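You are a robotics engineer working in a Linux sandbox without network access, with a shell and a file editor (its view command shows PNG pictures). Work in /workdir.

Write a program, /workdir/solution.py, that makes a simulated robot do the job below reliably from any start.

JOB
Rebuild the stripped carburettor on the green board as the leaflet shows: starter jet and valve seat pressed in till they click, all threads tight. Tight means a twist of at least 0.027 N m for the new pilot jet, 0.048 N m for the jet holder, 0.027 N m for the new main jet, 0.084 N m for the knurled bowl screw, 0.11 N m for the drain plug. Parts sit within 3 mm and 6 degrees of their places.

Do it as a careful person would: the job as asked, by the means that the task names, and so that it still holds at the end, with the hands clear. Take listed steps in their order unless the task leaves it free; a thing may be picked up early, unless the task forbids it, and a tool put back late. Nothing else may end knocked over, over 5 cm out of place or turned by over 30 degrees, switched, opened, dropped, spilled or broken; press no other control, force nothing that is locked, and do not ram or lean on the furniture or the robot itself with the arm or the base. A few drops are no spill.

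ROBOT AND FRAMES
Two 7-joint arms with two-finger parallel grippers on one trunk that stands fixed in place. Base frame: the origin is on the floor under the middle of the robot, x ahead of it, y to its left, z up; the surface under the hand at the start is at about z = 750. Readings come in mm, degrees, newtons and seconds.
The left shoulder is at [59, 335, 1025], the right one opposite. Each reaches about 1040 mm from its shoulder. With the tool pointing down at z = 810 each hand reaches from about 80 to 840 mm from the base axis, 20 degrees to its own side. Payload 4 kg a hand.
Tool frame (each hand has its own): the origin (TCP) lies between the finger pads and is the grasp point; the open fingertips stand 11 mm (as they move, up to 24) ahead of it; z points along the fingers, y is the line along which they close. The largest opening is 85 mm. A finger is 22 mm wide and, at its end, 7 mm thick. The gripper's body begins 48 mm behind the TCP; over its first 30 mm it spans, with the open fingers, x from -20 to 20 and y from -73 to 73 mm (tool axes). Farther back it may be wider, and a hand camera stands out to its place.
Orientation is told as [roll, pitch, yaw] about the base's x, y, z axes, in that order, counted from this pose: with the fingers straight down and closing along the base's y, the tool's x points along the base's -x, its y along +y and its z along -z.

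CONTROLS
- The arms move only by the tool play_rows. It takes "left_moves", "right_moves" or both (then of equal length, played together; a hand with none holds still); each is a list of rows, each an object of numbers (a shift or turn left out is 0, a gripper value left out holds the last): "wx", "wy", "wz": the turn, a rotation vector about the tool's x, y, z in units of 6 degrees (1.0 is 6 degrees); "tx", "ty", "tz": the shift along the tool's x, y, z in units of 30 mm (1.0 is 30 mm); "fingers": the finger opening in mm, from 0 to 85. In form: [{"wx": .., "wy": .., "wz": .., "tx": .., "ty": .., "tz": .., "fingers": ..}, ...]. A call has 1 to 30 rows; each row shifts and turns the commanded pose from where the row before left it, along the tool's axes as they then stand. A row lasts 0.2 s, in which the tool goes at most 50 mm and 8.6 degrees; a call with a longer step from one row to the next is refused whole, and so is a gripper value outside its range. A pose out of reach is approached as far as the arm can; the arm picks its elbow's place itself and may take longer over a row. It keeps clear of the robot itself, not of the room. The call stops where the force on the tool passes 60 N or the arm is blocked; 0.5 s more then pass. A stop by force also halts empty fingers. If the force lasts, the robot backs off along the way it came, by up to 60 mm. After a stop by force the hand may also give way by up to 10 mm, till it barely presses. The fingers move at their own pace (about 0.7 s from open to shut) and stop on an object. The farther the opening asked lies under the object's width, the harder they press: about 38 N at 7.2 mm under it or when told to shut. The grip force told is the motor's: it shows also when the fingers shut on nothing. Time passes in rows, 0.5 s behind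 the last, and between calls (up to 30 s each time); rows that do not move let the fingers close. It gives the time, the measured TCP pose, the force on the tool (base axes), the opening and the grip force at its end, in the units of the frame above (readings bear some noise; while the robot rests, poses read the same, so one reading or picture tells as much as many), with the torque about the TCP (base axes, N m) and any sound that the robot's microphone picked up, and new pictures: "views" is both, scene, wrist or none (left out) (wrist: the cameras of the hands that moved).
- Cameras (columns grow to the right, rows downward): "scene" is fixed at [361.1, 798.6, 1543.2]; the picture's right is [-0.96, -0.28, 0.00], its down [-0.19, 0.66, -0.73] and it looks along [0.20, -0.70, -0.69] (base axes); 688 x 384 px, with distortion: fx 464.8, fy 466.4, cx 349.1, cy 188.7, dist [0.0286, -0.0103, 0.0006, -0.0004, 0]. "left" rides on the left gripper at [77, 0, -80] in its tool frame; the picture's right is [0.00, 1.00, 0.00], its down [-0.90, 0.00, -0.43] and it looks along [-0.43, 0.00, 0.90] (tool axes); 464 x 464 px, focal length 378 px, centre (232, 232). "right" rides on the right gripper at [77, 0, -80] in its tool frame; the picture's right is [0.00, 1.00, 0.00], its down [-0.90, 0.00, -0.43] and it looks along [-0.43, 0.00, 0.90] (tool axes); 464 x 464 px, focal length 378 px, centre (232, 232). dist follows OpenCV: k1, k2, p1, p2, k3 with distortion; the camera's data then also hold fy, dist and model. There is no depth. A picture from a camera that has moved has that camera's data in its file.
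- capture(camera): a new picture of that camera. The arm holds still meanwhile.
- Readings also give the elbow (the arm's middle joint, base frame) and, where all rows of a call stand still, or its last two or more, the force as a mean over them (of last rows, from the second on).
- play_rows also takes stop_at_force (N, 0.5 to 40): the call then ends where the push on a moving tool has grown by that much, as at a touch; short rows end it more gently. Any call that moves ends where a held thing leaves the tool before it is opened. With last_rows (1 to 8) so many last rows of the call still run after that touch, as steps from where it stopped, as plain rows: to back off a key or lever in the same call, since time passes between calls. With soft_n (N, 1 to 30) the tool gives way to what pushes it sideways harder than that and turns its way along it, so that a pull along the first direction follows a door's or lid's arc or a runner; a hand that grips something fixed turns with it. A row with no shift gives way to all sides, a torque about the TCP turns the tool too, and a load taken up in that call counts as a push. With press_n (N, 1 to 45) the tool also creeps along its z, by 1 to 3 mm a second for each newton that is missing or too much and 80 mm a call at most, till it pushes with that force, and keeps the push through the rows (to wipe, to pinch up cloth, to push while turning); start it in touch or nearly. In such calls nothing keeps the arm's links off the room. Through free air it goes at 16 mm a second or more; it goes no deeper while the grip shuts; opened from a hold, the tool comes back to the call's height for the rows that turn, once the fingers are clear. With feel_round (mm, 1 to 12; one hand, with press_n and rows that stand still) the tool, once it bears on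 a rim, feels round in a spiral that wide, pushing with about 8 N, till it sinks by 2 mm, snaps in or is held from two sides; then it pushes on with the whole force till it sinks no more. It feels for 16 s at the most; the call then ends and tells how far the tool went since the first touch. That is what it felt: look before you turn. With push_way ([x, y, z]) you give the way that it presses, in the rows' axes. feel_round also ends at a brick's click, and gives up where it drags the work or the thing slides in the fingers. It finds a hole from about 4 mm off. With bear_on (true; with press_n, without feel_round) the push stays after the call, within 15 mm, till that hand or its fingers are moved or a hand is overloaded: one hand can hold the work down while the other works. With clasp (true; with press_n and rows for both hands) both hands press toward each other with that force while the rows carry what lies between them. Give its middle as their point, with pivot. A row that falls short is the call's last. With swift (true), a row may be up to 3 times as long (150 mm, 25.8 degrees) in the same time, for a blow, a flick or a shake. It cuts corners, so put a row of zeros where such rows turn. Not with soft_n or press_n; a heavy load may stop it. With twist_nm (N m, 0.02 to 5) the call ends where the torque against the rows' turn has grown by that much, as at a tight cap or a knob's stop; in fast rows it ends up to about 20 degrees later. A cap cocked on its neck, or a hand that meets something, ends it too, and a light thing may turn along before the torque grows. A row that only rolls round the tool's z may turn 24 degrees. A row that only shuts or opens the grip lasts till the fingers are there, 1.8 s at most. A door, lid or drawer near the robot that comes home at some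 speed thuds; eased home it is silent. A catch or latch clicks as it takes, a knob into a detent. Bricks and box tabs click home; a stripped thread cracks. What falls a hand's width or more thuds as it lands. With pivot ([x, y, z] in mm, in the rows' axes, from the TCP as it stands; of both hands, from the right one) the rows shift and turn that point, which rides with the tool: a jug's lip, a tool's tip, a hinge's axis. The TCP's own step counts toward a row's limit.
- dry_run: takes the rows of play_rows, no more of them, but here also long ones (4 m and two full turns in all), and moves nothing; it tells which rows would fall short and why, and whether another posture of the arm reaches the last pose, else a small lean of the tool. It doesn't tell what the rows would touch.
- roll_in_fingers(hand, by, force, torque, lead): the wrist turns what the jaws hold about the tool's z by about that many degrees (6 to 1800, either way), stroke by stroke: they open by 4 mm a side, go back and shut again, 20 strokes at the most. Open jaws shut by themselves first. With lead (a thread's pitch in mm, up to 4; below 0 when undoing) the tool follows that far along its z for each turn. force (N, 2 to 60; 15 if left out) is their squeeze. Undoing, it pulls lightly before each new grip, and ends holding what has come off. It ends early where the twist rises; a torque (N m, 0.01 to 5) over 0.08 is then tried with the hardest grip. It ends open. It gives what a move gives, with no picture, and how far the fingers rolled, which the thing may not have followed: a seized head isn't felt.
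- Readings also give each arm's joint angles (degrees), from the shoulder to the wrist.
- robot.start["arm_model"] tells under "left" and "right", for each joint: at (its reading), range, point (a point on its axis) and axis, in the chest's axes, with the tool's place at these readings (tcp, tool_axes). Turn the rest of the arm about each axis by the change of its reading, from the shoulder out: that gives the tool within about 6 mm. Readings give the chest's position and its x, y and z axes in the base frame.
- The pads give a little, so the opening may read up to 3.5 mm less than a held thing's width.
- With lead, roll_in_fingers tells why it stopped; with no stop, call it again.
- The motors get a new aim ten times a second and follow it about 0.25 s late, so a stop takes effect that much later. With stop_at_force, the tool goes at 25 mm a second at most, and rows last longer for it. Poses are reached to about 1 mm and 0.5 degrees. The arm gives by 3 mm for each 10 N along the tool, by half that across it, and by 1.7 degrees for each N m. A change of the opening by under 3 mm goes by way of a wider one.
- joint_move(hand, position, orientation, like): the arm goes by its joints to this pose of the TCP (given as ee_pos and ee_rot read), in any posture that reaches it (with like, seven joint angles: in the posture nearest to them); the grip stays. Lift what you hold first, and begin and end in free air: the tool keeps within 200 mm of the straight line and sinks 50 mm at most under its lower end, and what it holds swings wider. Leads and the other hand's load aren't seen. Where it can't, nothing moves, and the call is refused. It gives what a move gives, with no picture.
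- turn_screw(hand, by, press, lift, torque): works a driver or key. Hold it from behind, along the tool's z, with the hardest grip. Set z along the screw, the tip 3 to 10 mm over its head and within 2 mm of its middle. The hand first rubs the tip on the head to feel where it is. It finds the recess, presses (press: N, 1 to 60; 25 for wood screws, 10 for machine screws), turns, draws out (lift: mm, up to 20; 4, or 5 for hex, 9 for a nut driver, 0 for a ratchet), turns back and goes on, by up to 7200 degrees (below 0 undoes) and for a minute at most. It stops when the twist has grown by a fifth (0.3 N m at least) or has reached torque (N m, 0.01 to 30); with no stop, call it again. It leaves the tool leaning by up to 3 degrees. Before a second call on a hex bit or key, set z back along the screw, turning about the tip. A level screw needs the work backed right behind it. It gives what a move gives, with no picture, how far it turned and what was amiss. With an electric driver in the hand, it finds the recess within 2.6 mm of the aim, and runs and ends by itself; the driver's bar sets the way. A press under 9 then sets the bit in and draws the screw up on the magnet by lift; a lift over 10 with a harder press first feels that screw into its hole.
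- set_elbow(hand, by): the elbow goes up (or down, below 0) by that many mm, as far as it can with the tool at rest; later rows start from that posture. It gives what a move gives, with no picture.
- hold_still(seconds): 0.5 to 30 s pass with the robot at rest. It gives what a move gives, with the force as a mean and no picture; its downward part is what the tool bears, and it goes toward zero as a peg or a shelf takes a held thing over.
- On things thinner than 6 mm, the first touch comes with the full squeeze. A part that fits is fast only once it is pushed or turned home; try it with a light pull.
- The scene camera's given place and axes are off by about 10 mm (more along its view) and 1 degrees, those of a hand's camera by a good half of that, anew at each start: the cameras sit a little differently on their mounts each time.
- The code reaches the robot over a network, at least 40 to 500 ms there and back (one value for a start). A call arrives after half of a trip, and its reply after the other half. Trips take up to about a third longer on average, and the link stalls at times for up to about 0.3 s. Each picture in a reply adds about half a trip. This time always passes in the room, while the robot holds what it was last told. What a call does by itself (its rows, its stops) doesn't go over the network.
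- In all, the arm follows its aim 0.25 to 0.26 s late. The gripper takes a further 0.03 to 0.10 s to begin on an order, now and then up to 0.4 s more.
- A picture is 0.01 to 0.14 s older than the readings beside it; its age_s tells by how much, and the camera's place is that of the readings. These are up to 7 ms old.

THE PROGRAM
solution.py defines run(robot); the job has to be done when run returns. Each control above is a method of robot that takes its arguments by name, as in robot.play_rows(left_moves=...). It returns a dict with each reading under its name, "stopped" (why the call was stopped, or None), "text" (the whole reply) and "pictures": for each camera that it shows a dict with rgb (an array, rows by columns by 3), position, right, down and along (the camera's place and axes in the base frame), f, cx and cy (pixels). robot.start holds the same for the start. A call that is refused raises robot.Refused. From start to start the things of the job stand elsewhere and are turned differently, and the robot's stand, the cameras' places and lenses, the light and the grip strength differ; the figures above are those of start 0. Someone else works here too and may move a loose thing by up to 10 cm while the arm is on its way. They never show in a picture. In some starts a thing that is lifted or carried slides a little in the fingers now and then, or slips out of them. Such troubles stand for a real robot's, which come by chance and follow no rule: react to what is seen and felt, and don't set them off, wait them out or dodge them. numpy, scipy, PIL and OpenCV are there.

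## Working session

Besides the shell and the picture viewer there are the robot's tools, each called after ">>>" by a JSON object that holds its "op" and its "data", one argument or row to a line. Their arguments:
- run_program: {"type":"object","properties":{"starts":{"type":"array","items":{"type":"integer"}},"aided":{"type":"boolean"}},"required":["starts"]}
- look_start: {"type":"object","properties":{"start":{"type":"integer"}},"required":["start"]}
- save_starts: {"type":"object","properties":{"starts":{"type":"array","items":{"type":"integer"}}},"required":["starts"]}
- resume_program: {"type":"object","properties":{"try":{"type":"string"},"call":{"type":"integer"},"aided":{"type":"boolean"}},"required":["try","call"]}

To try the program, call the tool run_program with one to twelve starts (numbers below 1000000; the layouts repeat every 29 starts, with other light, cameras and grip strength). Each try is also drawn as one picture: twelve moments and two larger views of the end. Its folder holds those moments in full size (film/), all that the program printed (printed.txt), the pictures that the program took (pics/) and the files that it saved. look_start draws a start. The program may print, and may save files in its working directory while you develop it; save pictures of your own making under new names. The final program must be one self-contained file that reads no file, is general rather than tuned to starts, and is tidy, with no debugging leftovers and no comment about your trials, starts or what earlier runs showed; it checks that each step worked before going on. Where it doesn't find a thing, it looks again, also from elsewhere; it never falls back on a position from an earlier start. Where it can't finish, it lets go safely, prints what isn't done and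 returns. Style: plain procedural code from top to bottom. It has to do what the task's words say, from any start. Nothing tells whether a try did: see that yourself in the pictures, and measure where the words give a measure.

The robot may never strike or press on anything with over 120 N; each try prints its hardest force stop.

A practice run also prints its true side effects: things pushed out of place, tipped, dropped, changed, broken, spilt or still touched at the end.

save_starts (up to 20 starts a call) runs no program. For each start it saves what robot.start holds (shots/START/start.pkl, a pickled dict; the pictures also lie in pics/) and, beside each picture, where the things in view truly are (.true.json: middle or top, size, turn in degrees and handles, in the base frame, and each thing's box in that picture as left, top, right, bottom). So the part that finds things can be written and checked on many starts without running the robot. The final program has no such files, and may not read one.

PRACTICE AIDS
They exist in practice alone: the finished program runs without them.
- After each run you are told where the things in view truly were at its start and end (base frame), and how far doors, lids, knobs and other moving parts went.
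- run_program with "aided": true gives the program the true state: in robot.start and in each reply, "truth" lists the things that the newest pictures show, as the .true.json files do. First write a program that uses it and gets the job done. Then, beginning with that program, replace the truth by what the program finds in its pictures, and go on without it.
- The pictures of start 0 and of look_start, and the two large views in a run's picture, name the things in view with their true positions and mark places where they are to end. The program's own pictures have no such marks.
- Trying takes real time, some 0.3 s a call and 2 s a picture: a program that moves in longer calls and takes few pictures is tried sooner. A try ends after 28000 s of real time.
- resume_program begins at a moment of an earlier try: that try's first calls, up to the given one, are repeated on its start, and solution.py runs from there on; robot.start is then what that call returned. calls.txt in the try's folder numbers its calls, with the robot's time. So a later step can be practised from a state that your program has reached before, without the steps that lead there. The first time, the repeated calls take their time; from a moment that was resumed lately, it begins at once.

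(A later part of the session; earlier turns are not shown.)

```bash
cd /workdir && ls && wc -l src/* && cat src/50_search.py
```

```text
lg
mk
pics
runs
shots
solution.py
src
start0
tools
v
   245 src/10_base.py
   158 src/20_shapes.py
   113 src/25_models.py
   195 src/30_vision.py
    37 src/40_world.py
   350 src/50_search.py
   227 src/60_travel.py
   278 src/70_plan.py
   419 src/80_handle.py
    89 src/dev_collect.py
    79 src/dev_drop.py
    87 src/dev_log.py
    38 src/dev_survey.py
   212 src/dev_util.py
    41 src/dev_x.py
    57 src/dev_x2.py
  2625 total


# ---------------------------------------------------------------- finding the board and the things on it

def green(rgb):
    red, strength, blue = np.moveaxis(rgb + 0.015, -1, 0)
    return (strength > 1.15 * red) & (strength > 0.98 * blue)


def board_from_colour(views):
    """The place where a rectangle of the board's size covers the most green."""
    points = []
    for view in views:
        pixels = np.argwhere(ndimage.binary_opening(green(view["rgb"]), iterations=2))[::3, ::-1]
        points.append(on_level(view, pixels, BOARD_Z))
    points, best = np.vstack(points), (0, None)
    for yaw in np.arange(-20, 20.1, 1.0):
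        local = points @ turn(yaw * Z)
        covered, xs, ys = np.histogram2d(local[:, 0], local[:, 1], [np.arange(100, 1100, 4), np.arange(-800, 800, 4)])
        share = cv2.blur((covered > 0).astype(np.float32), (149, 61)) + cv2.blur((covered > 0).astype(np.float32), (153, 65))
        i, j = np.unravel_index(share.argmax(), share.shape)
        if share[i, j] > best[0]:
            best = share[i, j], frame(turn(yaw * Z) @ [xs[i] + 2, ys[j] + 2, BOARD_Z], turn(yaw * Z))
    return best[1]


def fit_board(views, board):
    """The board's pose and, along with it, finer values for how both cameras sit on their mounts."""
    def sights(values):
        pose, mounts = nudged(board, np.r_[values[:2], 0, 0, 0, values[2]]), dict(zip(HANDS, values[3:].reshape(2, 6)))
        return ([(view, camera(view, mounts[view["hand"]]), BOARD, pose) for view in views]
                + [s for hand, pair in state["calibration"].items() for view in pair for s in finger_sights(view, mounts[hand], view["gap"])])

    guess = np.r_[0, 0, 0, state["mount"]["left"], state["mount"]["right"]]
    values, match = fit_edges(sights, guess, [5, 5, 2] + ([0.3] * 3 + [0.15] * 3) * 2, (9, 5, 3, 2, 1.5))
    state["mount"] = dict(zip(HANDS, values[3:].reshape(2, 6)))
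    return nudged(board, np.r_[values[:2], 0, 0, 0, values[2]]), match


def outline_mask(view, solids, grow=0):
    """The pixels that the solids cover."""
    mask, eye = np.zeros(view["rgb"].shape[:2], np.uint8), camera(view)
    for solid in solids:
        if ((solid["corners"] - eye[:3, 3]) @ eye[:3, 2]).min() > 5:
            corners = np.round(8 * project(view, solid["corners"], eye)).astype(np.int32)
            cv2.fillConvexPoly(mask, cv2.convexHull(corners), 1, shift=3)
    return cv2.dilate(mask, np.ones((2 * grow + 1,) * 2, np.uint8)) > 0


def on_board(points, margin=0.0):
    local = apply(inverse(state["board"]), points)
    return (abs(local[..., :2]) <= np.array([125, 300]) - margin).all(-1)


def grounded(points):
    """The points, put down on the board or on the bench beside it."""
    points = np.array(points, float)
    points[..., 2] = np.where(on_board(points), BOARD_Z, BENCH_Z)
    return points


def ground_grid(step):
    xs, ys = np.meshgrid(np.arange(-172, 150, step), np.arange(-600, 600, step), indexing="ij")
    return grounded(apply(state["board"], np.stack([xs, ys, 0 * xs], -1)))


def behind_board(points, eye):
    """Which of the points lie so low beside the board that it hides them."""
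    share = (BOARD_Z - points[..., 2:]) / (eye[2] - points[..., 2:])
    return (share[..., 0] > 0) & on_board(points + share * (eye - points))


def gathered(views, images, points, solids=()):
    """What each view's image shows at the points; NaN where it is hidden or outside."""
    layers = []
    for view, image in zip(views, images):
        image = np.where(outline_mask(view, view["gripper"], 6) | outline_mask(view, solids, 2), np.nan, image)
        pixels = project(view, points).astype(np.float32)
        layers.append(cv2.remap(image.astype(np.float32), pixels, None, cv2.INTER_LINEAR, borderValue=np.nan))
    return np.array(layers)


def summits(score, size):
    """The indices of the score's local maxima, best first."""
    tops = np.argwhere((score == ndimage.maximum_filter(score, size)) & (score > 0.01))
    return sorted(map(tuple, tops), key=lambda top: -score[top])


def standing_out(view):
    """How much each pixel differs from its surroundings."""
    around = cv2.medianBlur(np.uint8(255 * view["smooth"]), 31) / 255
    difference = view["smooth"] - around
    hue = difference - difference.mean(2, keepdims=True)
    return abs(difference.mean(2)) + 3 * np.linalg.norm(hue, axis=2)


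def peaks(views, heights, size, solids):
    """Places where the views agree that something of about this size stands out at one of the heights, best first."""
    grid = ground_grid(1.5)
    for view in views:
        if "standing out" not in view:
            view["standing out"] = np.sqrt(np.minimum(standing_out(view), 0.25))
    maps = []
    for height in heights:
        layers = gathered(views, [view["standing out"] for view in views], grid + height * Z, solids)
        count = np.isfinite(layers).sum(0)
        agreed = ((np.nansum(layers, 0) + 0.05) / (count + 0.5)) ** 2
        agreed = cv2.GaussianBlur(agreed.astype(np.float32), (0, 0), size / 1.5 / 5)
        sides = [np.roll(agreed, np.round(size / 1.5 * np.array([np.cos(a), np.sin(a)])).astype(int), (0, 1))
                 for a in np.arange(12) * np.pi / 6]
        maps.append(agreed - np.max([np.minimum(a, b) for a, b in zip(sides, sides[6:])], 0))
    score, level = np.max(maps, 0), np.argmax(maps, 0)
    return [grid[top] + heights[level[top]] * Z for top in summits(score, size)]


def redness(view):
    """How much redder than its surroundings each pixel is; brass and wood do not count."""
    if "redness" not in view:
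        r, g, b = np.moveaxis(view["smooth"], -1, 0)
        red = np.maximum(r - g - 0.7 * np.maximum(g - b, 0), 0) / (r + g + 0.2)
        view["redness"] = np.minimum(cv2.morphologyEx(red, cv2.MORPH_TOPHAT, np.ones((15, 15), np.uint8)), 0.12)
    return view["redness"]


def seen_around(view, image, feet, offsets, solids):
    """What the image shows at offsets from these points: toward the eye, aside and up."""
    eye = camera(view)[:3, 3]
    toward = (eye - feet) * [1, 1, 0] / np.linalg.norm((eye - feet)[..., :2], axis=-1, keepdims=True)
    aside = np.cross(Z, toward)
    points = np.vstack([feet + a * toward + b * aside + z * Z for a, b, z in offsets])
    return np.split(np.where(behind_board(points, eye), np.nan, gathered([view], [image], points, solids)[0]), len(offsets))


def needle_likeness(views, feet, solids):
    """How much the views look like the needle standing at these points: a bright top, an even, dark stem and a red tip."""
    total, weight = 0.0, 0.7
    for view in views:
        grey, way = np.log(view["smooth"].mean(2) + 0.08), camera(view)[:3, 3] - feet
        top = np.mean(seen_around(view, grey, feet, [(0, -1.5, 14.3), (0, 1.5, 14.3)], solids), 0)
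        around = np.max(seen_around(view, grey, feet, [(0, -4.8, 14), (0, 4.8, 14), (-5, 0, 14)], solids), 0)
        upper, lower, *beside = seen_around(view, grey, feet, [(2.4, 0, 9), (2.4, 0, 5), (2.4, -4.8, 7), (2.4, 4.8, 7)], solids)
        tip = seen_around(view, redness(view), feet, [(2.2, 0, 2)], solids)[0]
        cues = np.array([np.clip(top - around, -0.3, 0.3), np.clip(top - upper, -0.3, 0.3), 5 * tip,
                         np.clip(np.min(beside, 0) - (upper + lower) / 2, -0.2, 0.2), -2 * np.minimum(abs(upper - lower), 0.3)])
        shares = np.isfinite(cues) * np.clip(4 * np.hypot(way[..., 0], way[..., 1]) / way[..., 2] - 0.5, 0, 1)
        shares[0] = np.isfinite(cues[0])
        total, weight = total + shares * np.nan_to_num(cues), weight + shares
    return (total / weight).sum(0)


def red_tip(views, points, solids):
    """How much the views agree that a small red thing is at these points."""
    layers = [seen_around(view, redness(view), points, [(0, 0, 0)], solids)[0] for view in views]
    return np.nansum(layers, 0) / (np.isfinite(layers).sum(0) + 0.7)


def needle_spots(views, level, toppled, solids):
    """Places where the needle may stand or, if it is toppled, places around its red tip; best first."""
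    grid = ground_grid(1.25) + level * Z
    if not toppled:
        return [grid[top] + 8 * Z for top in summits(needle_likeness(views, grid, solids), 7)]
    tips = [grid[top] + 2.5 * Z for top in summits(cv2.GaussianBlur(red_tip(views, grid + 2.5 * Z, solids), (0, 0), 1), 9)]
    return [tip + [x, y, 0] for tip in tips for x, y in [(0, 0), *ring(12, sides=6)]]


@cache
def corners_of(name):
    return np.vstack([solid["corners"] for solid in SHAPES[name]["solids"]])


@cache
def middle_of(name):
    return (corners_of(name).min(0) + corners_of(name).max(0)) / 2


@cache
def size_of(name):
    return float(np.linalg.norm(corners_of(name) - middle_of(name), axis=1).max())


def length_of(name):
    return float(corners_of(name)[:, 2].max())


def centre(name, pose):
    return apply(pose, middle_of(name))


def resting(name, rotation, spot, floor):
    """The part's pose when it rests on this floor with its middle over the spot."""
    position = spot - rotation @ middle_of(name)
    return frame([*position[:2], floor - (corners_of(name) @ rotation[2]).min()], rotation)


@cache
def lying(name):
    """The rotation with which the part comes to rest on its side."""
    corners = corners_of(name) - middle_of(name)
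    return max((turn(angle * X) for angle in range(78, 103)), key=lambda rotation: (corners @ rotation[2]).min())


def floors_near(spot, slack, solids):
    """The heights of what lies under and around the spot: the bench, the board or the tops of solids."""
    points = grounded([spot + [x, y, 0] for x, y in product(np.linspace(-slack, slack, 5), repeat=2)])
    for solid in near_line(solids, spot, spot - 50 * Z, 1.5 * slack):
        top = solid["corners"][:, 2].max()
        over = outside(solid, points * [1, 1, 0] + (top - 0.5) * Z) < 0
        points[over & (points[:, 2] < top) & (top < spot[2] + 2), 2] = top
    return [floor for floor in np.unique(points[:, 2].round(1)) if floor > spot[2] - 65]


def ways_to_rest(name, spot, toppled, solids):
    """Poses that the part may have near this spot, each with how far it may be off: its usual ones, or toppled ones."""
    slack = size_of(name)
    floors = floors_near(spot, slack / 2 + 2, solids)
    spins = [turn(spin * Z) for spin in np.arange(0, SYMMETRY.get(name, 1), 15 if slack > 20 else 20)]
    headings, flat, askew = [turn(spin * Z) for spin in range(0, 360, 20)], [], []
    if name in SCREWS and toppled:
        askew = [(way @ turn(tilt * X), floor) for way in headings for tilt in (70, 78, 98, 107) for floor in floors[:1]]
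    elif name in SCREWS:
        flat = [way @ lying(name) for way in headings]
    elif not toppled:
        return [(resting(name, spin, spot, floor), [2, 2, 0.2, 0.01, 0.01, 10 if name in SYMMETRY else 0.01])
                for floor in floors for spin in spins]
    else:
        beyond = abs(apply(inverse(state["board"]), spot)[:2]) - [125, 300]
        if abs(beyond.max()) < slack + 8 and BENCH_Z > spot[2] - 65:
            edge_way = state["board"][:3, 1 - beyond.argmax()]
            askew = [(turn(tilt * edge_way) @ spin, BENCH_Z) for tilt in (-22, -11, 11, 22) for spin in spins]
        if name in LARGE or name in THIN:
            askew += [(spin, floor + 3) for spin in spins for floor in floors]
        else:
            flat = [way @ lying(name) for way in headings]
            flat += [spin @ turn(180 * X) for spin in spins if name in (*BRASS, "drain plug")]
    return ([(resting(name, rotation, spot, floor), [2, 2, 1.5, 6, 6, 10]) for rotation, floor in askew]
            + [(resting(name, rotation, spot, floor), [2, 2, 0.15, 1.5, 1.5, 10]) for rotation in flat for floor in floors])


def showing(views, spot, others, most=4):
    """The views that show this spot best."""
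    clear = [view for view in views if in_picture(view, project(view, spot), 12) and not behind_board(spot + 4 * Z, camera(view)[:3, 3])
             and not hidden(spot[None] + 1.5 * Z, camera(view)[:3, 3], view["gripper"] + others, 2).any()]
    return sorted(clear, key=lambda view: np.linalg.norm(project(view, spot) - view["centre"]))[:most]


def colour_at(views, points):
    return np.mean([sample(view["rgb"], project(view, points)[None])[0] for view in views], (0, 1))


def brassy(views, spot):
    red, _, blue = colour_at(views, spot + np.array(list(product((-1.5, 0, 1.5), repeat=3)))) + 0.02
    return (red - blue) / (red + blue) > 0.1


def colour_merit(views, name, pose, others):
    """The jets and the seat are of brass, the washer and the needle's tip are red, and the gasket is green."""
    if name in THIN:
        lines = [(view, apply(pose, shown_edges(view, THIN[name], pose, others + view["gripper"])[:, :3])) for view in views]
        rgb = np.vstack([[[0, 0, 0]]] + [sample(view["rgb"], project(view, line)[None])[0] for view, line in lines if len(line)])
        return float(np.mean(green(rgb) if name == "gasket" else rgb[:, 0] > 1.25 * rgb[:, 1]) - 1) / 2
    if name in BRASS:
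        return 0.0 if brassy(views, centre(name, pose)) else -0.2
    if name != NEEDLE:
        return 0.0
    red = float(red_tip(views, apply(pose, [[[x, y, 2] for x, y in ring(3, sides=6)]]), others).max())
    if pose[2, 2] < 0.8:
        return min(10 * red, 0.6) - 0.45
    return 2 * red if pose[2, 2] < 0.99 else float(needle_likeness(views, pose[None, None, :3, 3], others)[0, 0] - 0.25) / 3


def refine(views, name, pose, spread, others):
    """Fit a part that is within a few mm of this pose. Returns a merit between 0 and 1, and its pose."""
    reaches = (8, 5, 3, 2, 1.5) if size_of(name) > 20 else (3, 2, 1.5)
    hiding = others + solids_at(SLAB, state["board"]) * (name == NEEDLE)
    pose, match = fit_pose(views, SHAPES[name], pose, spread, reaches, hiding)
    agreement = slide_pose(views, SHAPES[name], pose, 0, 1, 0.8, hiding, 400)[1]
    return (match + agreement) / 2 + colour_merit(views, name, pose, others), pose


def recognise(views, name, spots, radius, toppled, others):
    """Guesses at the part's pose near these spots, at most one for each."""
    step, blur = (3.0, 2.5) if size_of(name) > 20 else (1.0, 0.8)
    tries = []
    for spot in spots:
        near = showing(views, spot, others)
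        slid = [(*slide_pose(near, SHAPES[name], pose, radius, step, blur, (), 80), spread)
                for pose, spread in ways_to_rest(name, spot, toppled, others) if near]
        tries += [(near, sorted(slid, key=lambda t: -t[1]))] if slid else []
    guesses = []
    for near, slid in sorted(tries, key=lambda t: -t[1][0][1])[:None if name == NEEDLE else 6]:
        best = slid[:1 if len(spots) > 30 and name != NEEDLE else 4]
        merit, pose = max((refine(near, name, pose, spread, others) for pose, _, spread in best), key=lambda fit: fit[0])
        merit -= 0.0 if not toppled else 0.03 if pose[2, 2] > 0.8 else 0.1 if name == "jet baffle" else 0.04
        merit -= 0.06 * min(sum(np.linalg.norm(centre(name, pose) - spot) < 5 for spot in state["empty"]), 3)
        if merit > 0.26 and len(showing(views, centre(name, pose), others)) >= min(2, len(views)):
            guesses.append({"name": name, "pose": pose, "merit": merit})
    return guesses


def same_place(guess, other):
    way = centre(guess["name"], guess["pose"]) - centre(other["name"], other["pose"])
    return np.linalg.norm(way[:2]) < max(size_of(guess["name"]), size_of(other["name"])) / 2 + 2


def likeliest(guesses):
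    """One guess for each part, the best ones first, and no two in one place."""
    chosen = {}
    for guess in sorted(guesses, key=lambda guess: -guess["merit"]):
        if guess["name"] not in chosen and not any(same_place(guess, other) for other in chosen.values()):
            chosen[guess["name"]] = guess
    return chosen


def search(views, names, others, level=0.0, around=None):
    """Add guesses at where these parts are: standing, and toppled if that fits poorly. The level counts from the ground."""
    def wanted(spot):
        if around is None:
            return -430 < apply(inverse(state["board"]), spot)[1] < 450
        return np.linalg.norm((spot - around)[:2]) < (70 if level > 60 else 160)

    found, hiding = {}, [solid for solid in others if not level or solid["corners"][:, 2].max() > BOARD_Z + level + 35]
    for toppled, name in product((False, True), names):
        chosen = likeliest(state["guesses"])
        if name in chosen and chosen[name]["merit"] > 0.52:
            continue
        if name == NEEDLE:
            spots, radius, count = needle_spots(views, level, toppled, hiding), 1.5, 35 if toppled else 60
        else:
            heights, size, radius, count = SIGHTING[name]
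            spots = found[size] = found.get(size) or peaks(views, np.add(heights, level), size, hiding)
        sure = [solid for guess in chosen.values() if guess["merit"] > 0.52 for solid in solids_at(SHAPES[guess["name"]], guess["pose"])]
        free = [spot for spot in list(filter(wanted, spots))[:count] if all(outside(solid, spot) > 1 for solid in sure)
                and (near := showing(views, spot, others)) and (name not in BRASS or brassy(near, spot))]
        state["guesses"] += recognise(views, name, free, radius + 2 * toppled, toppled, others)


def body_from_survey(views, shape):
    """The body's stand lies in a large patch of the board that no view shows green."""
    grid = ground_grid(2.0)
    seen_green = np.nansum(gathered(views, [green(view["rgb"]) for view in views], grid + 8 * Z), 0) > 0.5
    covered = ndimage.binary_closing(~seen_green & on_board(grid, 3), iterations=2)
    patches, count = ndimage.label(ndimage.binary_opening(covered, np.hypot(*np.ogrid[-12:13, -12:13]) <= 12))
    tries = []
    for patch in range(1, count + 1):
        place = grid[patches == patch].mean(0)
        near = showing(views, place + DECK * Z, [], 5)
        tries += [(*slide_pose(near, shape, frame(place, turn(yaw * Z)), 44, 3, 3.0), near) for yaw in range(0, 360, 6)]
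    fits = [fit_pose(near, shape, pose, [4, 4, 0.1, 0.01, 0.01, 4], (9, 6, 4, 2, 1.5))
            for pose, _, near in sorted(tries, key=lambda t: -t[1])[:4]]
    return max(fits, key=lambda fit: fit[1], default=(None, 0.0))
```

```bash
cd /workdir && cat /tmp/n16.py; echo ------; cat /tmp/set.py; echo ------; cat /tmp/n12.py; echo -----; cat /tmp/n13.py; echo ----; cat /tmp/n17.py; ls /tmp/set2 | head -100
```

```text
exec(open('/tmp/set.py').read())
for s in eval(sys.argv[2])[int(sys.argv[1])::2]:
    V,c=get(s); t0=time.time(); G0=state['guesses']
    state['guesses']=[g for g in G0 if g['name'] in RACKED]; oth=fixtures()+loose_solids(); state['guesses']=list(G0)
    search(V,[N],oth); ch=likeliest(G0)
    G=sorted([g for g in state['guesses'] if g['name']==N and not any(same_place(g,o) and o['merit']>g['merit'] for o in ch.values())],key=lambda g:-g['merit'])
    t=[np.linalg.norm(centre(N,g['pose'])-c)<4.5 for g in G]
    print(s,s%29,'OK' if t[:1]==[True] else '--',' '.join('%s%.2f%s'%('*'*int(x),g['merit'],'' if g['pose'][2,2]>.99 else 'T%.0f'%angle_between(g['pose'][:3,2],Z)) for g,x in list(zip(G,t))[:4]),'%.0fs'%(time.time()-t0),flush=True)
------
exec(open('/workdir/tools/dev.py').read())
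N='float needle'
ALL=sorted(int(os.path.basename(f)[:-4]) for f in glob.glob('/tmp/set/*.pkl'))
def gl(G): return '; '.join('%.2f %s T%.0f'%(g['merit'],centre(g['name'],g['pose']).round(),angle_between(g['pose'][:3,2],Z)) for g in sorted(G,key=lambda g:-g['merit'])[:4])
def get(s):
    D=pickle.load(open(f'/tmp/set/{s}.pkl','rb')); fake(0)
    state.update(board=D['board'],mount=D['mount'],body=D['body'],guesses=[g for g in D['guesses'] if g['name']!=N])
    for v in D['views']:
        v['rgb']=v['rgb'].astype(np.float32)/255; v['smooth']=cv2.GaussianBlur(np.sqrt(v['rgb']),(0,0),.6)
    return D['views'],np.array(D['true'][0],float)
------
exec(open('/tmp/set.py').read()); exec(open('/tmp/new.py').read())
C=[(449,74,89,[405,-12,752]),(449,102,121,[405,-12,752]),(449,126,141,[405,-12,752]),(333,95,110,[397,-23,752]),(440,73,88,[461,135,752]),(441,96,111,[756,138,764]),(441,154,169,[756,135,764]),(441,178,197,[756,135,764]),(449,1,18,[411,-9,758]),(333,1,18,[411,-9,758]),(441,135,140,[756,136,764])]
for s,a,b,c in C[int(sys.argv[1])::2]:
    V=run_views(s); vs=V[a:b+1]; at(V[b+1]); state['guesses']=[g for g in state['guesses'] if g['name']!=N]; t0=time.time()
    R=red_spots(vs,fixtures()+loose_solids()*0)
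    print(s,a,b,' '.join('%s%s %.3f'%('*'*int(np.linalg.norm((p-c)[:2])<14),p[:2].round(),sc) for p,sc in R[:7]),'%.0fs'%(time.time()-t0),flush=True)
-----
exec(open('/tmp/set.py').read()); exec(open('/tmp/new.py').read())
def feats(near,pose,sp,oth):
    pose,m=fit_pose(near,SHAPES[N],pose,sp,(3,2,1.5),oth); ag=slide_pose(near,SHAPES[N],pose,0,1,.8,oth,400)[1]
    ts,bs=needle_likeness(near,pose[:3,3][None,None],[],True).ravel()
    reds=[]
    for v in near:
        eye=camera(v)[:3,3]; P=apply(pose,[2.2*unit(apply(inverse(pose),eye)*[1,1,0])*(pose[2,2]>.8)+1.8*Z])
        reds.append(np.nan if hidden(P+[0,0,1.5],eye,oth+v['gripper']).any() else float(sample(redness(v),project(v,P)[None]).max()))
    return dict(pose=pose,m=m,ag=ag,ts=ts,bs=bs,reds=reds,old=colour_merit(near,N,pose,oth))
if sys.argv[2]=='s':
  for s in ALL[int(sys.argv[1])::2]:
    V,c=get(s); t0=time.time(); others=fixtures()+loose_solids(); oth=others+solids_at(SLAB,state['board'])
    grid=ground_grid(1.25); sc=needle_likeness(V,grid,others)
    tops=np.argwhere((sc==ndimage.maximum_filter(sc,7))&(sc>.05))
    spots=[grid[i,j] for i,j in sorted(tops,key=lambda t:-sc[tuple(t)]) if -430<apply(inverse(state['board']),grid[i,j])[1]<450][:150]
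    out=[]
    for k,sp in enumerate(spots):
        near=showing(V,sp+6*Z,others)
        if len(near)<2: continue
        p,sm=slide_pose(near,SHAPES[N],frame(sp),1.5,1,.8,(),80)
        f=feats(near,p,[2,2,.2,.01,.01,.01],oth); f.update(k=k,sm=sm,true=np.linalg.norm(centre(N,f['pose'])-c)<3.5); out.append(f)
    pickle.dump(out,open(f'/tmp/set/e{s}.pk','wb'))
    print(s,s%29,[(o['k'],round((o['m']+o['ag'])/2,2)) for o in out if o['true']],'%.0fs'%(time.time()-t0),flush=True)
else:
  R=[]
  for f in sorted(glob.glob('/tmp/set2/*.pkl')):
    for o in pickle.load(open(f,'rb')):
        fake(0); state.update(board=o['board'],mount=o['mount'],body=o['body'],fitted=o['fitted']); V=o['views']
        for v in V: v['rgb']=v['rgb'].astype(np.float32)/255; v['smooth']=cv2.GaussianBlur(np.sqrt(v['rgb']),(0,0),.6)
        others=fixtures(); oth=others+solids_at(SLAB,state['board'])
        for top in (0,1):
            slid=sorted([(*slide_pose(V,SHAPES[N],p,6,1,.8,(),80),sp) for p,sp in ways_to_rest(N,o['spot'],top,others)],key=lambda t:-t[1])[:4]
            for p,_,sp in slid: R.append(dict(feats(V,p,sp,oth),s=os.path.basename(f)[:-4],i=o['i'],top=top,taken=o['taken'],res=o['res'],truth=o['true'],spot=o['spot']))
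  pickle.dump(R,open('/tmp/set/close.pk','wb'))
----
exec(open('/tmp/set.py').read())
for s in eval(sys.argv[1]):
    V,c=get(s); G0=state['guesses']; state['guesses']=[g for g in G0 if g['name'] in RACKED]; oth=fixtures()+loose_solids()
    for top in (0,1):
      S=needle_spots(V,0,top,oth); S=[p for p in S if -430<apply(inverse(state['board']),p)[1]<450]
      for k,p in enumerate(S[:200]):
        if np.linalg.norm((p-c)[:2])<(3 if not top else 5):
            near=showing(V,p,oth); print(s,top,k,p,len(near),'like',needle_likeness(V,grounded(p)[None,None],oth),needle_likeness(near,grounded(p)[None,None],oth))
            slid=sorted([(*slide_pose(near,SHAPES[N],q,1.5+2*top,1,.8,(),80),sp) for q,sp in ways_to_rest(N,p,top,oth)],key=lambda t:-t[1])
            for q,m,sp in slid[:4]:
                mm,q2=refine(near,N,q,sp,oth); print('    slide %.2f merit %.2f colour %.2f'%(m,mm,colour_merit(near,N,q2,oth)),centre(N,q2),q2[:3,2])
    print([(n,round(g['merit'],2),centre(n,g['pose']).round()) for n,g in likeliest(G0).items() if n not in RACKED])
232.pkl
239.pkl
319.pkl
320.pkl
324.pkl
332.pkl
333.pkl
334.pkl
338.pkl
347.pkl
349.pkl
372.pkl
435.pkl
436.pkl
437.pkl
438.pkl
439.pkl
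440.pkl
441.pkl
442.pkl
443.pkl
444.pkl
445.pkl
446.pkl
447.pkl
448.pkl
449.pkl
450.pkl
451.pkl
452.pkl
453.pkl
454.pkl
```

```bash
cd /workdir && cat src/10_base.py src/40_world.py src/25_models.py
```

```text
"""Rebuild the stripped carburettor as its leaflet shows. Lengths are in mm, angles in degrees."""
from functools import cache
from itertools import chain, compress, product

import cv2
import numpy as np
from scipy import ndimage
from scipy.spatial import ConvexHull
from scipy.spatial.transform import Rotation

HANDS = ("left", "right")
SIDE = {"left": 1.0, "right": -1.0}
X, Y, Z = np.eye(3)
TOOL_DOWN = np.diag([-1.0, 1.0, -1.0])
CAMERA_PLACE = np.array([77.0, 0.0, -80.0])
CAMERA_AXES = np.array([[0, 1, 0], [-0.9026, 0, -0.4305], [-0.4305, 0, 0.9026]]).T
UPPER_ARM, FOREARM, WRIST_TO_TCP = 420.0, 315.0, 309.5
ARM_REACH = 724.0
BENCH_Z = 750.0
BOARD_Z = 762.0
SAFE_Z = 938.0

state = {}


class Trouble(Exception):
    """A step did not work."""


# ---------------------------------------------------------------- geometry

def unit(v):
    return np.asarray(v, float) / np.linalg.norm(v)


def turn(vector):
    """The rotation matrix for a rotation vector in degrees."""
    return Rotation.from_rotvec(np.asarray(vector, float), degrees=True).as_matrix()


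def turn_of(matrix):
    return Rotation.from_matrix(matrix).as_rotvec(degrees=True)


def align(a, b):
    """The least rotation that takes direction a to direction b."""
    axis = np.cross(a, b)
    size = np.linalg.norm(axis)
    if size < 1e-9:
        return np.eye(3) if np.dot(a, b) > 0 else turn(180 * unit(np.cross(a, [0.6, 0.8, 0.1])))
    return turn(axis / size * np.degrees(np.arctan2(size, np.dot(a, b))))


def angle_between(a, b):
    return float(np.degrees(np.arccos(np.clip(np.dot(unit(a), unit(b)), -1, 1))))


def heading(v):
    return float(np.degrees(np.arctan2(v[1], v[0])))


def wrap(angle, period=360.0):
    return (angle + period / 2) % period - period / 2


def frame(position=(0, 0, 0), rotation=np.eye(3)):
    pose = np.eye(4)
    pose[:3, :3], pose[:3, 3] = rotation, position
    return pose


def shifted(pose, shift):
    return frame(pose[:3, 3] + shift, pose[:3, :3])


def turned(pose, vector, point):
    """The pose after a turn about this point."""
    rotation = turn(vector)
    return frame(point + rotation @ (pose[:3, 3] - point), rotation @ pose[:3, :3])


def apply(pose, points):
    return np.asarray(points, float) @ pose[:3, :3].T + pose[:3, 3]


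def inverse(pose):
    return frame(-pose[:3, :3].T @ pose[:3, 3], pose[:3, :3].T)


def pointing_down(yaw, lean=0.0):
    """Tool axes at this yaw, leaning about the closing axis (above 0 lifts the camera)."""
    return turn(yaw * Z) @ turn(lean * Y) @ TOOL_DOWN


def yaw_of(pose):
    return heading(pose[:3, 1]) - 90


def fingertip(opening):
    """How far the fingertips stand ahead of the TCP."""
    return float(np.sqrt(57.15 ** 2 - (opening / 2 - 5.5) ** 2) - 32.7)


def lowest_tip(pose, opening):
    """The height of the fingertips' lowest corner when the tool is at this pose."""
    return float(apply(pose, [(x, y, fingertip(opening)) for x in (-11, 11) for y in (-opening / 2, opening / 2)])[:, 2].min())


# ---------------------------------------------------------------- arms

def call(name, **arguments):
    try:
        reply = getattr(state["robot"], name)(**arguments)
    except state["robot"].Refused as refusal:
        raise Trouble(f"{name} was refused: {refusal}") from refusal
    if "left_ee_pos" in reply:
        state["now"] = reply
    heard = str(reply.get("heard", ""))
    state["unlatched"] += heard.count("pop") - heard.count("snap")
    return reply


def tool(hand):
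    now = state["now"]
    axes = Rotation.from_euler("xyz", now[hand + "_ee_rot"], degrees=True).as_matrix() @ TOOL_DOWN
    return frame(now[hand + "_ee_pos"], axes)


def opening(hand):
    return state["now"][hand + "_gripper_width"]


def from_shoulder(hand, pose):
    return apply(pose, -WRIST_TO_TCP * Z) - state["shoulder"][hand]


def stretch(hand, pose):
    return float(np.linalg.norm(from_shoulder(hand, pose)))


def nearest_hand(point):
    return min(HANDS, key=lambda hand: np.linalg.norm(point - state["shoulder"][hand]))


def wrist_turn(hand, pose):
    """The tool's yaw within the wrist's range, 0 to 360: at both ends the camera faces the shoulder."""
    return (yaw_of(pose) - heading(from_shoulder(hand, pose))) % 360


def present_wrist_turn(hand):
    by_joint = 180 - SIDE[hand] * state["now"][hand + "_joint angles"][6]
    return by_joint + wrap(wrist_turn(hand, tool(hand)) - by_joint)


def wrist_bend(hand, pose):
    """With the elbow up: the angle from the forearm to the tool, and how far that bend is out of the arm's plane."""
    way, span = unit(from_shoulder(hand, pose)), stretch(hand, pose)
    along = (UPPER_ARM ** 2 - FOREARM ** 2 + span ** 2) / (2 * span)
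    forearm = (span - along) * way - np.sqrt(max(UPPER_ARM ** 2 - along ** 2, 0)) * unit(Z - way[2] * way)
    return angle_between(forearm, pose[:3, 2]), angle_between(np.cross(forearm, pose[:3, 2]), np.cross(Z, way))


def reachable(hand, pose, spare=0.0):
    if not 290 <= stretch(hand, pose) <= ARM_REACH - spare or abs(wrist_turn(hand, pose) - 180) > 168:
        return False
    bend, twist = wrist_bend(hand, pose)
    return pose[2, 2] < -0.99 or (18 < bend < 108 and twist < 100)


def leaned(hand, pose, point=None):
    """The pose, leaned outward about the point (or the TCP) as far as the arm needs to reach it."""
    point = pose[:3, 3] if point is None else point
    axis = unit(np.cross(point - state["shoulder"][hand], Z))
    for lean in range(46):
        result = turned(pose, lean * axis, point)
        if stretch(hand, result) <= ARM_REACH - 2:
            break
    return result


def row(shift=(0, 0, 0), rotation=(0, 0, 0), fingers=None):
    values = np.r_[np.asarray(shift) / 30, np.asarray(rotation) / 6]
    result = dict(zip(("tx", "ty", "tz", "wx", "wy", "wz"), map(float, values)))
    if fingers is not None:
        result["fingers"] = float(np.clip(fingers, 0, 85))
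    return result


def way_through(hand, poses, step):
    """Poses a row apart along straight lines; the tool turns the way that the wrist's range allows."""
    way, wrist = [tool(hand)], present_wrist_turn(hand)
    for end in poses:
        start = way[-1]
        spin = wrap(yaw_of(end) - yaw_of(start))
        wrist += spin - wrap(heading(from_shoulder(hand, end)) - heading(from_shoulder(hand, start)))
        if abs(spin) >= 5:
            spin, wrist = spin + wrist_turn(hand, end) - wrist, wrist_turn(hand, end)
        shift, lean = end[:3, 3] - start[:3, 3], turn_of(align(start[:3, 2], end[:3, 2]))
        roll = wrap(heading(end[:3, 0] @ turn(lean) @ start[:3, :3]) + spin) - spin
        count = int(max(np.linalg.norm(shift) / step, np.hypot(roll, np.linalg.norm(lean)) / 8.3)) + 1
        way += [frame(start[:3, 3] + s * shift, turn(s * lean) @ start[:3, :3] @ turn(s * roll * Z))
                for s in np.linspace(0, 1, count + 1)[1:]]
    return way


def play(hand, rows, **options):
    """Play the rows. Returns whether they ended at a touch or twist that the options ask for."""
    for first in range(0, len(rows), 30):
        stopped = call("play_rows", **{hand + "_moves": rows[first:first + 30]}, **options)["stopped"]
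        if stopped and not options:
            raise Trouble(stopped)
        if stopped:
            return True
    return False


def move(hand, *poses, step=45.0, fingers=None, first=()):
    way = way_through(hand, poses, step)
    steps = [inverse(a) @ b for a, b in zip(way, way[1:])]
    play(hand, [*first] + [row(s[:3, 3], turn_of(s[:3, :3]), fingers) for s in steps])


def settle(hand, goal, tolerance=0.6):
    """Correct the tool's pose till it is at the goal. The joints stick a little, so later corrections are smaller."""
    for share in (1.0, 0.7, 0.5, 0.0):
        miss = inverse(tool(hand)) @ goal
        shift, rotation = miss[:3, 3], turn_of(miss[:3, :3])
        if max(np.linalg.norm(shift), np.linalg.norm(rotation)) < (tolerance if share else 3):
            return
        share = 1.0 if np.linalg.norm(shift) > 2.5 else share
        move(hand, tool(hand) @ frame(share * shift, turn(share * rotation)))
    if np.linalg.norm(tool(hand)[:3, 3] - goal[:3, 3]) > 3:
        raise Trouble("the arm does not reach its goal")


def set_fingers(hand, gap):
    play(hand, [row(fingers=gap), row()])


def begin(robot):
    chest = np.array(robot.start["chest position"])
    state.update(robot=robot, now=robot.start, busy=None, held=None, lost=None, turned=0.0, unlatched=0, body=None, fitted={},
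                 guesses=[], empty=[], calibration={},
                 offsets={hand: [] for hand in HANDS}, mount={hand: np.zeros(6) for hand in HANDS},
                 shoulder={hand: chest + [59.0, 335.0 * SIDE[hand], 0.0] for hand in HANDS})


# ---------------------------------------------------------------- room for the gripper

def gripper_blocks(gap):
    """The whole hand in the tool frame: fingers, body, wrist, camera and its housing."""
    return finger_blocks(gap) + [(-20, 20, -73, 73, -78, -48), (-46, 46, -46, 46, -300, -78),
                                 (60, 100, -20, 20, -112, -70), (0, 78, -46, 46, -190, -150)]


def separation(solid, others):
    """How far a convex solid stands from the nearest of the others, at the least; below 0 they overlap."""
    def beyond(a, b):
        return ((b["corners"] @ a["planes"][:, :3].T).min(0) - a["planes"][:, 3]).max()

    return min((max(beyond(solid, other), beyond(other, solid)) for other in others), default=np.inf)


def clearance(pose, gap, solids):
    """How far the hand stands from the nearest of the solids, at the least."""
    corners = np.array([block_solid(*block)["corners"] for block in gripper_blocks(gap)])
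    low, high, placed_corners = corners.min(1), corners.max(1), apply(pose, corners)
    to_tool, least = inverse(pose), np.inf
    for solid in solids:
        local = apply(to_tool, solid["corners"])
        apart = np.maximum(local.min(0) - high, low - local.max(0)).max(1)
        if apart.min() < least:
            planes = solid["planes"]
            apart = np.maximum(apart, ((placed_corners @ planes[:, :3].T).min(1) - planes[:, 3]).max(1))
            least = min(least, apart.min())
    return float(least)


def aimed(hand, point, yaw, distance, lean=0.0):
    """The tool pose from which the hand's camera looks at the point."""
    axes = pointing_down(yaw, lean)
    return leaned(hand, frame(point - axes @ (CAMERA_PLACE + distance * CAMERA_AXES[:, 2]), axes), point)


# ---------------------------------------------------------------- the carburettor and its parts
# The body's frame lies under its stand, x toward the intake. A part's frame lies at its foot.

DECK = 103.2
BARREL_Z = 76.5


def boss(x, y, diameter, bottom, top, bore):
    return joined(prism(ring(diameter, x, y), bottom, top), mark(ring(bore, x, y), top, spacing=1.5))


def tube(diameter, x0, x1):
    return placed(prism(ring(diameter), x0, x1, 3.0), shifted(Z_TO_X, BARREL_Z * Z))


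STAND = box(-60, 60, -55, 55, 0, 11.5, 6)
BODY = joined(
    boss(5, 0, 15, DECK, DECK + 16, 7.4), boss(-15, 0, 14, DECK, DECK + 10, 8.8),
    boss(22, 0, 9, DECK, DECK + 8, 5), boss(-22, -19, 9, DECK, DECK + 8, 5),
    *[boss(s * 46.3, 0, 10.2, 95, DECK + 1.7, 5) for s in (-1, 1)],
    *[box(-8, 26, s * 14.2, s * 17.9, DECK, DECK + 5) for s in (-1, 1)],
    *[box(-33.7, -24.6, s * 7.5, s * 10.5, DECK, DECK + 32) for s in (-1, 1)],
    mark(rectangle(-34.6, 34.6, -23.6, 23.6, 4), DECK + 5, spacing=3),
    prism(rectangle(-42.1, 42.1, -31, 31, 9), DECK - 6, DECK, 3.0),
    tube(33.3, 53.3, 67.3), tube(40.4, 50.3, 53.3), tube(44.7, -54.2, -40), STAND,
    unlined(tube(34, -40, 50)), unlined(prism(ring(46), 10, 70)))

SHAPES = {
    "starter jet": turned_part((ring(4), 6.5), (ring(6), 21), bore=2.3),
    "pilot jet": turned_part((ring(4), 6.6), (ring(7.2), 15.4)),
    "valve seat": turned_part((ring(7.8), 5), (ring(11), 14), bore=6.8),
    "jet holder": turned_part((ring(5.8), 7), (hexagon(10), 19), bore=4.5),
    "main jet": turned_part((ring(3.9), 5), (hexagon(8), 12), bore=2),
    "float needle": turned_part((ring(3.3), 2.2), (ring(4.9), 14), (ring(2.4), 16)),
    "jet baffle": turned_part((ring(17.4), 13), bore=12.5),
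    "drain plug": turned_part((ring(9), 7), (ring(16.3), 8.5), (hexagon(13.7), 18)),
    **dict.fromkeys(("first screw", "second screw"), turned_part((ring(4.3), 11), (ring(3.8), 48), (ring(12.7), 59))),
    "copper washer": turned_part((ring(17), 2), bore=10.8),
    "twin float": joined(
        *[rounded_box(-11, 30.7, s * 10, s * 22.5, 0, 21.2, 4) for s in (-1, 1)],
        box(-15.85, -7.7, -16.2, 16.2, 21.6, 22.4, 1.0), box(-30.5, -15.85, -6.6, 6.6, 21.6, 22.4, 1.0),
        placed(prism(ring(2.8, sides=12), -12.1, 12.1, 1.0, False), frame((-28.9, 0, 23.4), turn(90 * X)))),
    "gasket": joined(
        mark(rectangle(-41, 41, -29.75, 29.75, 8), 2), mark(rectangle(-37, 37, -26, 26, 4), 2),
        blocks(*[(-37, 37, s * 26, s * 29.75, 0, 2) for s in (-1, 1)], (37, 41, -26, 26, 0, 2), (-41, -37, -26, 26, 0, 2))),
    "float bowl": joined(
        prism(rectangle(-40.2, 40.2, -29.2, 29.2, 7.75), 0, 36.3, 3), boss(0, 0, 23.1, 39, 46.4, 19.4),
        mark(rectangle(-37.65, 37.65, -26.65, 26.65, 6), 39, spacing=3), blocks((-36, 36, -25, 25, 36, 39)),
        *[boss(s * 46.5, 0, 10, 0, 38, 5.5) for s in (-1, 1)]),
    "intake collar": joined(prism(ring(49.5, sides=36), -7, 7), mark(ring(37, sides=36), 7),
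                            mark(ring(37, sides=36), -7, -Z)),
}

# The board's frame lies in the middle of its top, x away from the robot.
SLAB = box(-125, 125, -300, 300, -12, 0, 6)
RACKS = joined(
    box(-70.3, -49.7, 101, 263.5, 0, 7, 4), box(10, 30.2, 191.2, 263.5, 0, 6, 4), box(75.2, 95.2, -281, -208.2, 0, 48, 4),
    box(3, 27, -281.8, -254, 0, 8, 4), box(2, 28, -226, -218, 0, 9, 4),
    blocks((-55, -47, -261, -228, 0, 4), (-93, -85, -261, -228, 0, 4), (38, 93, -104, -98.5, 0, 9), (38, 93, -181.5, -175.5, 0, 9)))
BOARD = joined(SLAB, RACKS)
SURROUNDINGS = joined(
    blocks((-174, 600, -1200, 1200, -60, -12), (142, 600, -420, 160, -12, 35), (55, 400, -1000, -425, -12, 150)),
    unlined(placed(prism(np.array([(140, -12), (340, -12), (340, 262)]), -590, -150, 500), frame(rotation=turn(90 * X)))))
LYING = turn(-90 * Y)
RACKED = {
    "gasket": frame((65, -140, 9), turn(90 * Z)), "copper washer": frame((15, -222, 9)),
    "first screw": frame((85, -222, 2)), "second screw": frame((85, -267, 2)),
    "intake collar": frame((-69, -245, 25), turn(90 * Z) @ LYING)}
RACK_SPREAD = [2, 2, 0.3, 0.5, 0.5, 3]
SYMMETRY = {"jet holder": 60, "main jet": 60, "drain plug": 60, "twin float": 360, "float bowl": 180, "gasket": 180}
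LARGE = ("float bowl", "twin float")
BRASS = ("starter jet", "pilot jet", "valve seat", "jet holder", "main jet")
THIN = {"gasket": mark(rectangle(-39, 39, -27.9, 27.9, 6), 2), "copper washer": mark(ring(14), 2)}  # with their middle lines
SCREWS = ("first screw", "second screw")
NEEDLE, COLLAR = "float needle", "intake collar"
# How a loose part stands out in the survey: at which heights, how wide, how far off its middle, among how many spots.
SIGHTING = {"float bowl": ((34, 40, 46), 18, 12, 14), "twin float": ((8, 14, 20), 40, 30, 14),
            **dict.fromkeys(("jet baffle", "drain plug"), ((8, 13, 18), 22, 8, 35)),
            **dict.fromkeys(BRASS, ((4, 8, 12), 10, 5, 30)),
            **dict.fromkeys(SCREWS, ((4, 8, 12), 10, 30, 30)),
            "copper washer": ((1,), 20, 8, 35), "gasket": ((1,), 12, 50, 30), COLLAR: ((8, 14, 20), 40, 30, 14)}

# In the leaflet's order. The part's axis in the body's frame, then the height of its foot over the deck (for the collar:
# along the intake): where it first meets something, from where on it is in, how far the fingers take it, and when home.
PLACES = {
    "starter jet": ((-22, -19), 8, 5, 1.8, 1.8),
    "pilot jet": ((22, 0), 8, 9.4, 7, 2.8),
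    "valve seat": ((-15, 0), 10, 8.6, 7.2, 5.3),
    "jet holder": ((5, 0), 16, 15.2, 13, 8.3),
    "main jet": ((5, 0), 28, 29.5, 27, 22.9),
    "float needle": ((-15, 0), 19.3, 16, 16.3, 10.1),
    "jet baffle": ((5, 0), 35, 20, 17.5, 16.2),
    "twin float": ((-1.1, 0), 27, 8.5, 5.9, 5.9),
    "gasket": ((0, 0), 35, 3.9, 3, 0),
    "float bowl": ((0, 0), 36, 4.7, 2.5, 2.5),
    "first screw": ((46.4, 0), 41, 36, 29, -4.4),
    "second screw": ((-46.4, 0), 41, 36, 29, -4.4),
    "copper washer": ((0, 0), 51.5, 53.5, 50, 47.5),
    "drain plug": ((0, 0), 49.5, 49.2, 47, 42.8),
    COLLAR: ((0, 0), 74.3, 66, 59.8, 60.2)}
# The width between the fingers, the fingertips' place in the part's frame, and how far the fingers keep to one side.
GRIPS = {
    "starter jet": (6, 12 * Z, 6), "pilot jet": (7.2, 8.5 * Z, 6), "valve seat": (11, 9.5 * Z, 6),
    "jet holder": (10, 14 * Z, 0), "main jet": (8, 6.3 * Z, 0), "float needle": (4.9, 9 * Z, 2.2),
    "jet baffle": (17.4, 6 * Z, 0), "twin float": (45, 8 * X + 8 * Z, 0), "gasket": (59.5, -2.5 * Z, 0),
    "float bowl": (58.4, 20 * Z, 0), **dict.fromkeys(SCREWS, (12.7, 50 * Z, 0)), "copper washer": (17, -2.5 * Z, 0),
    "drain plug": (13.7, 10.5 * Z, 0), COLLAR: (49.5, 0 * Z, 0)}
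PRESSED = ("starter jet", "valve seat")
# The pitch, the degrees from the first thread to the seat, and the twist to tighten with.
THREADS = {"pilot jet": (0.7, 2200, 0.05), "jet holder": (0.75, 2160, 0.09), "main jet": (0.7, 2170, 0.075),
           **dict.fromkeys(SCREWS, (0.7, 2235, 0.115)), "drain plug": (1.0, 1800, 0.16)}
```

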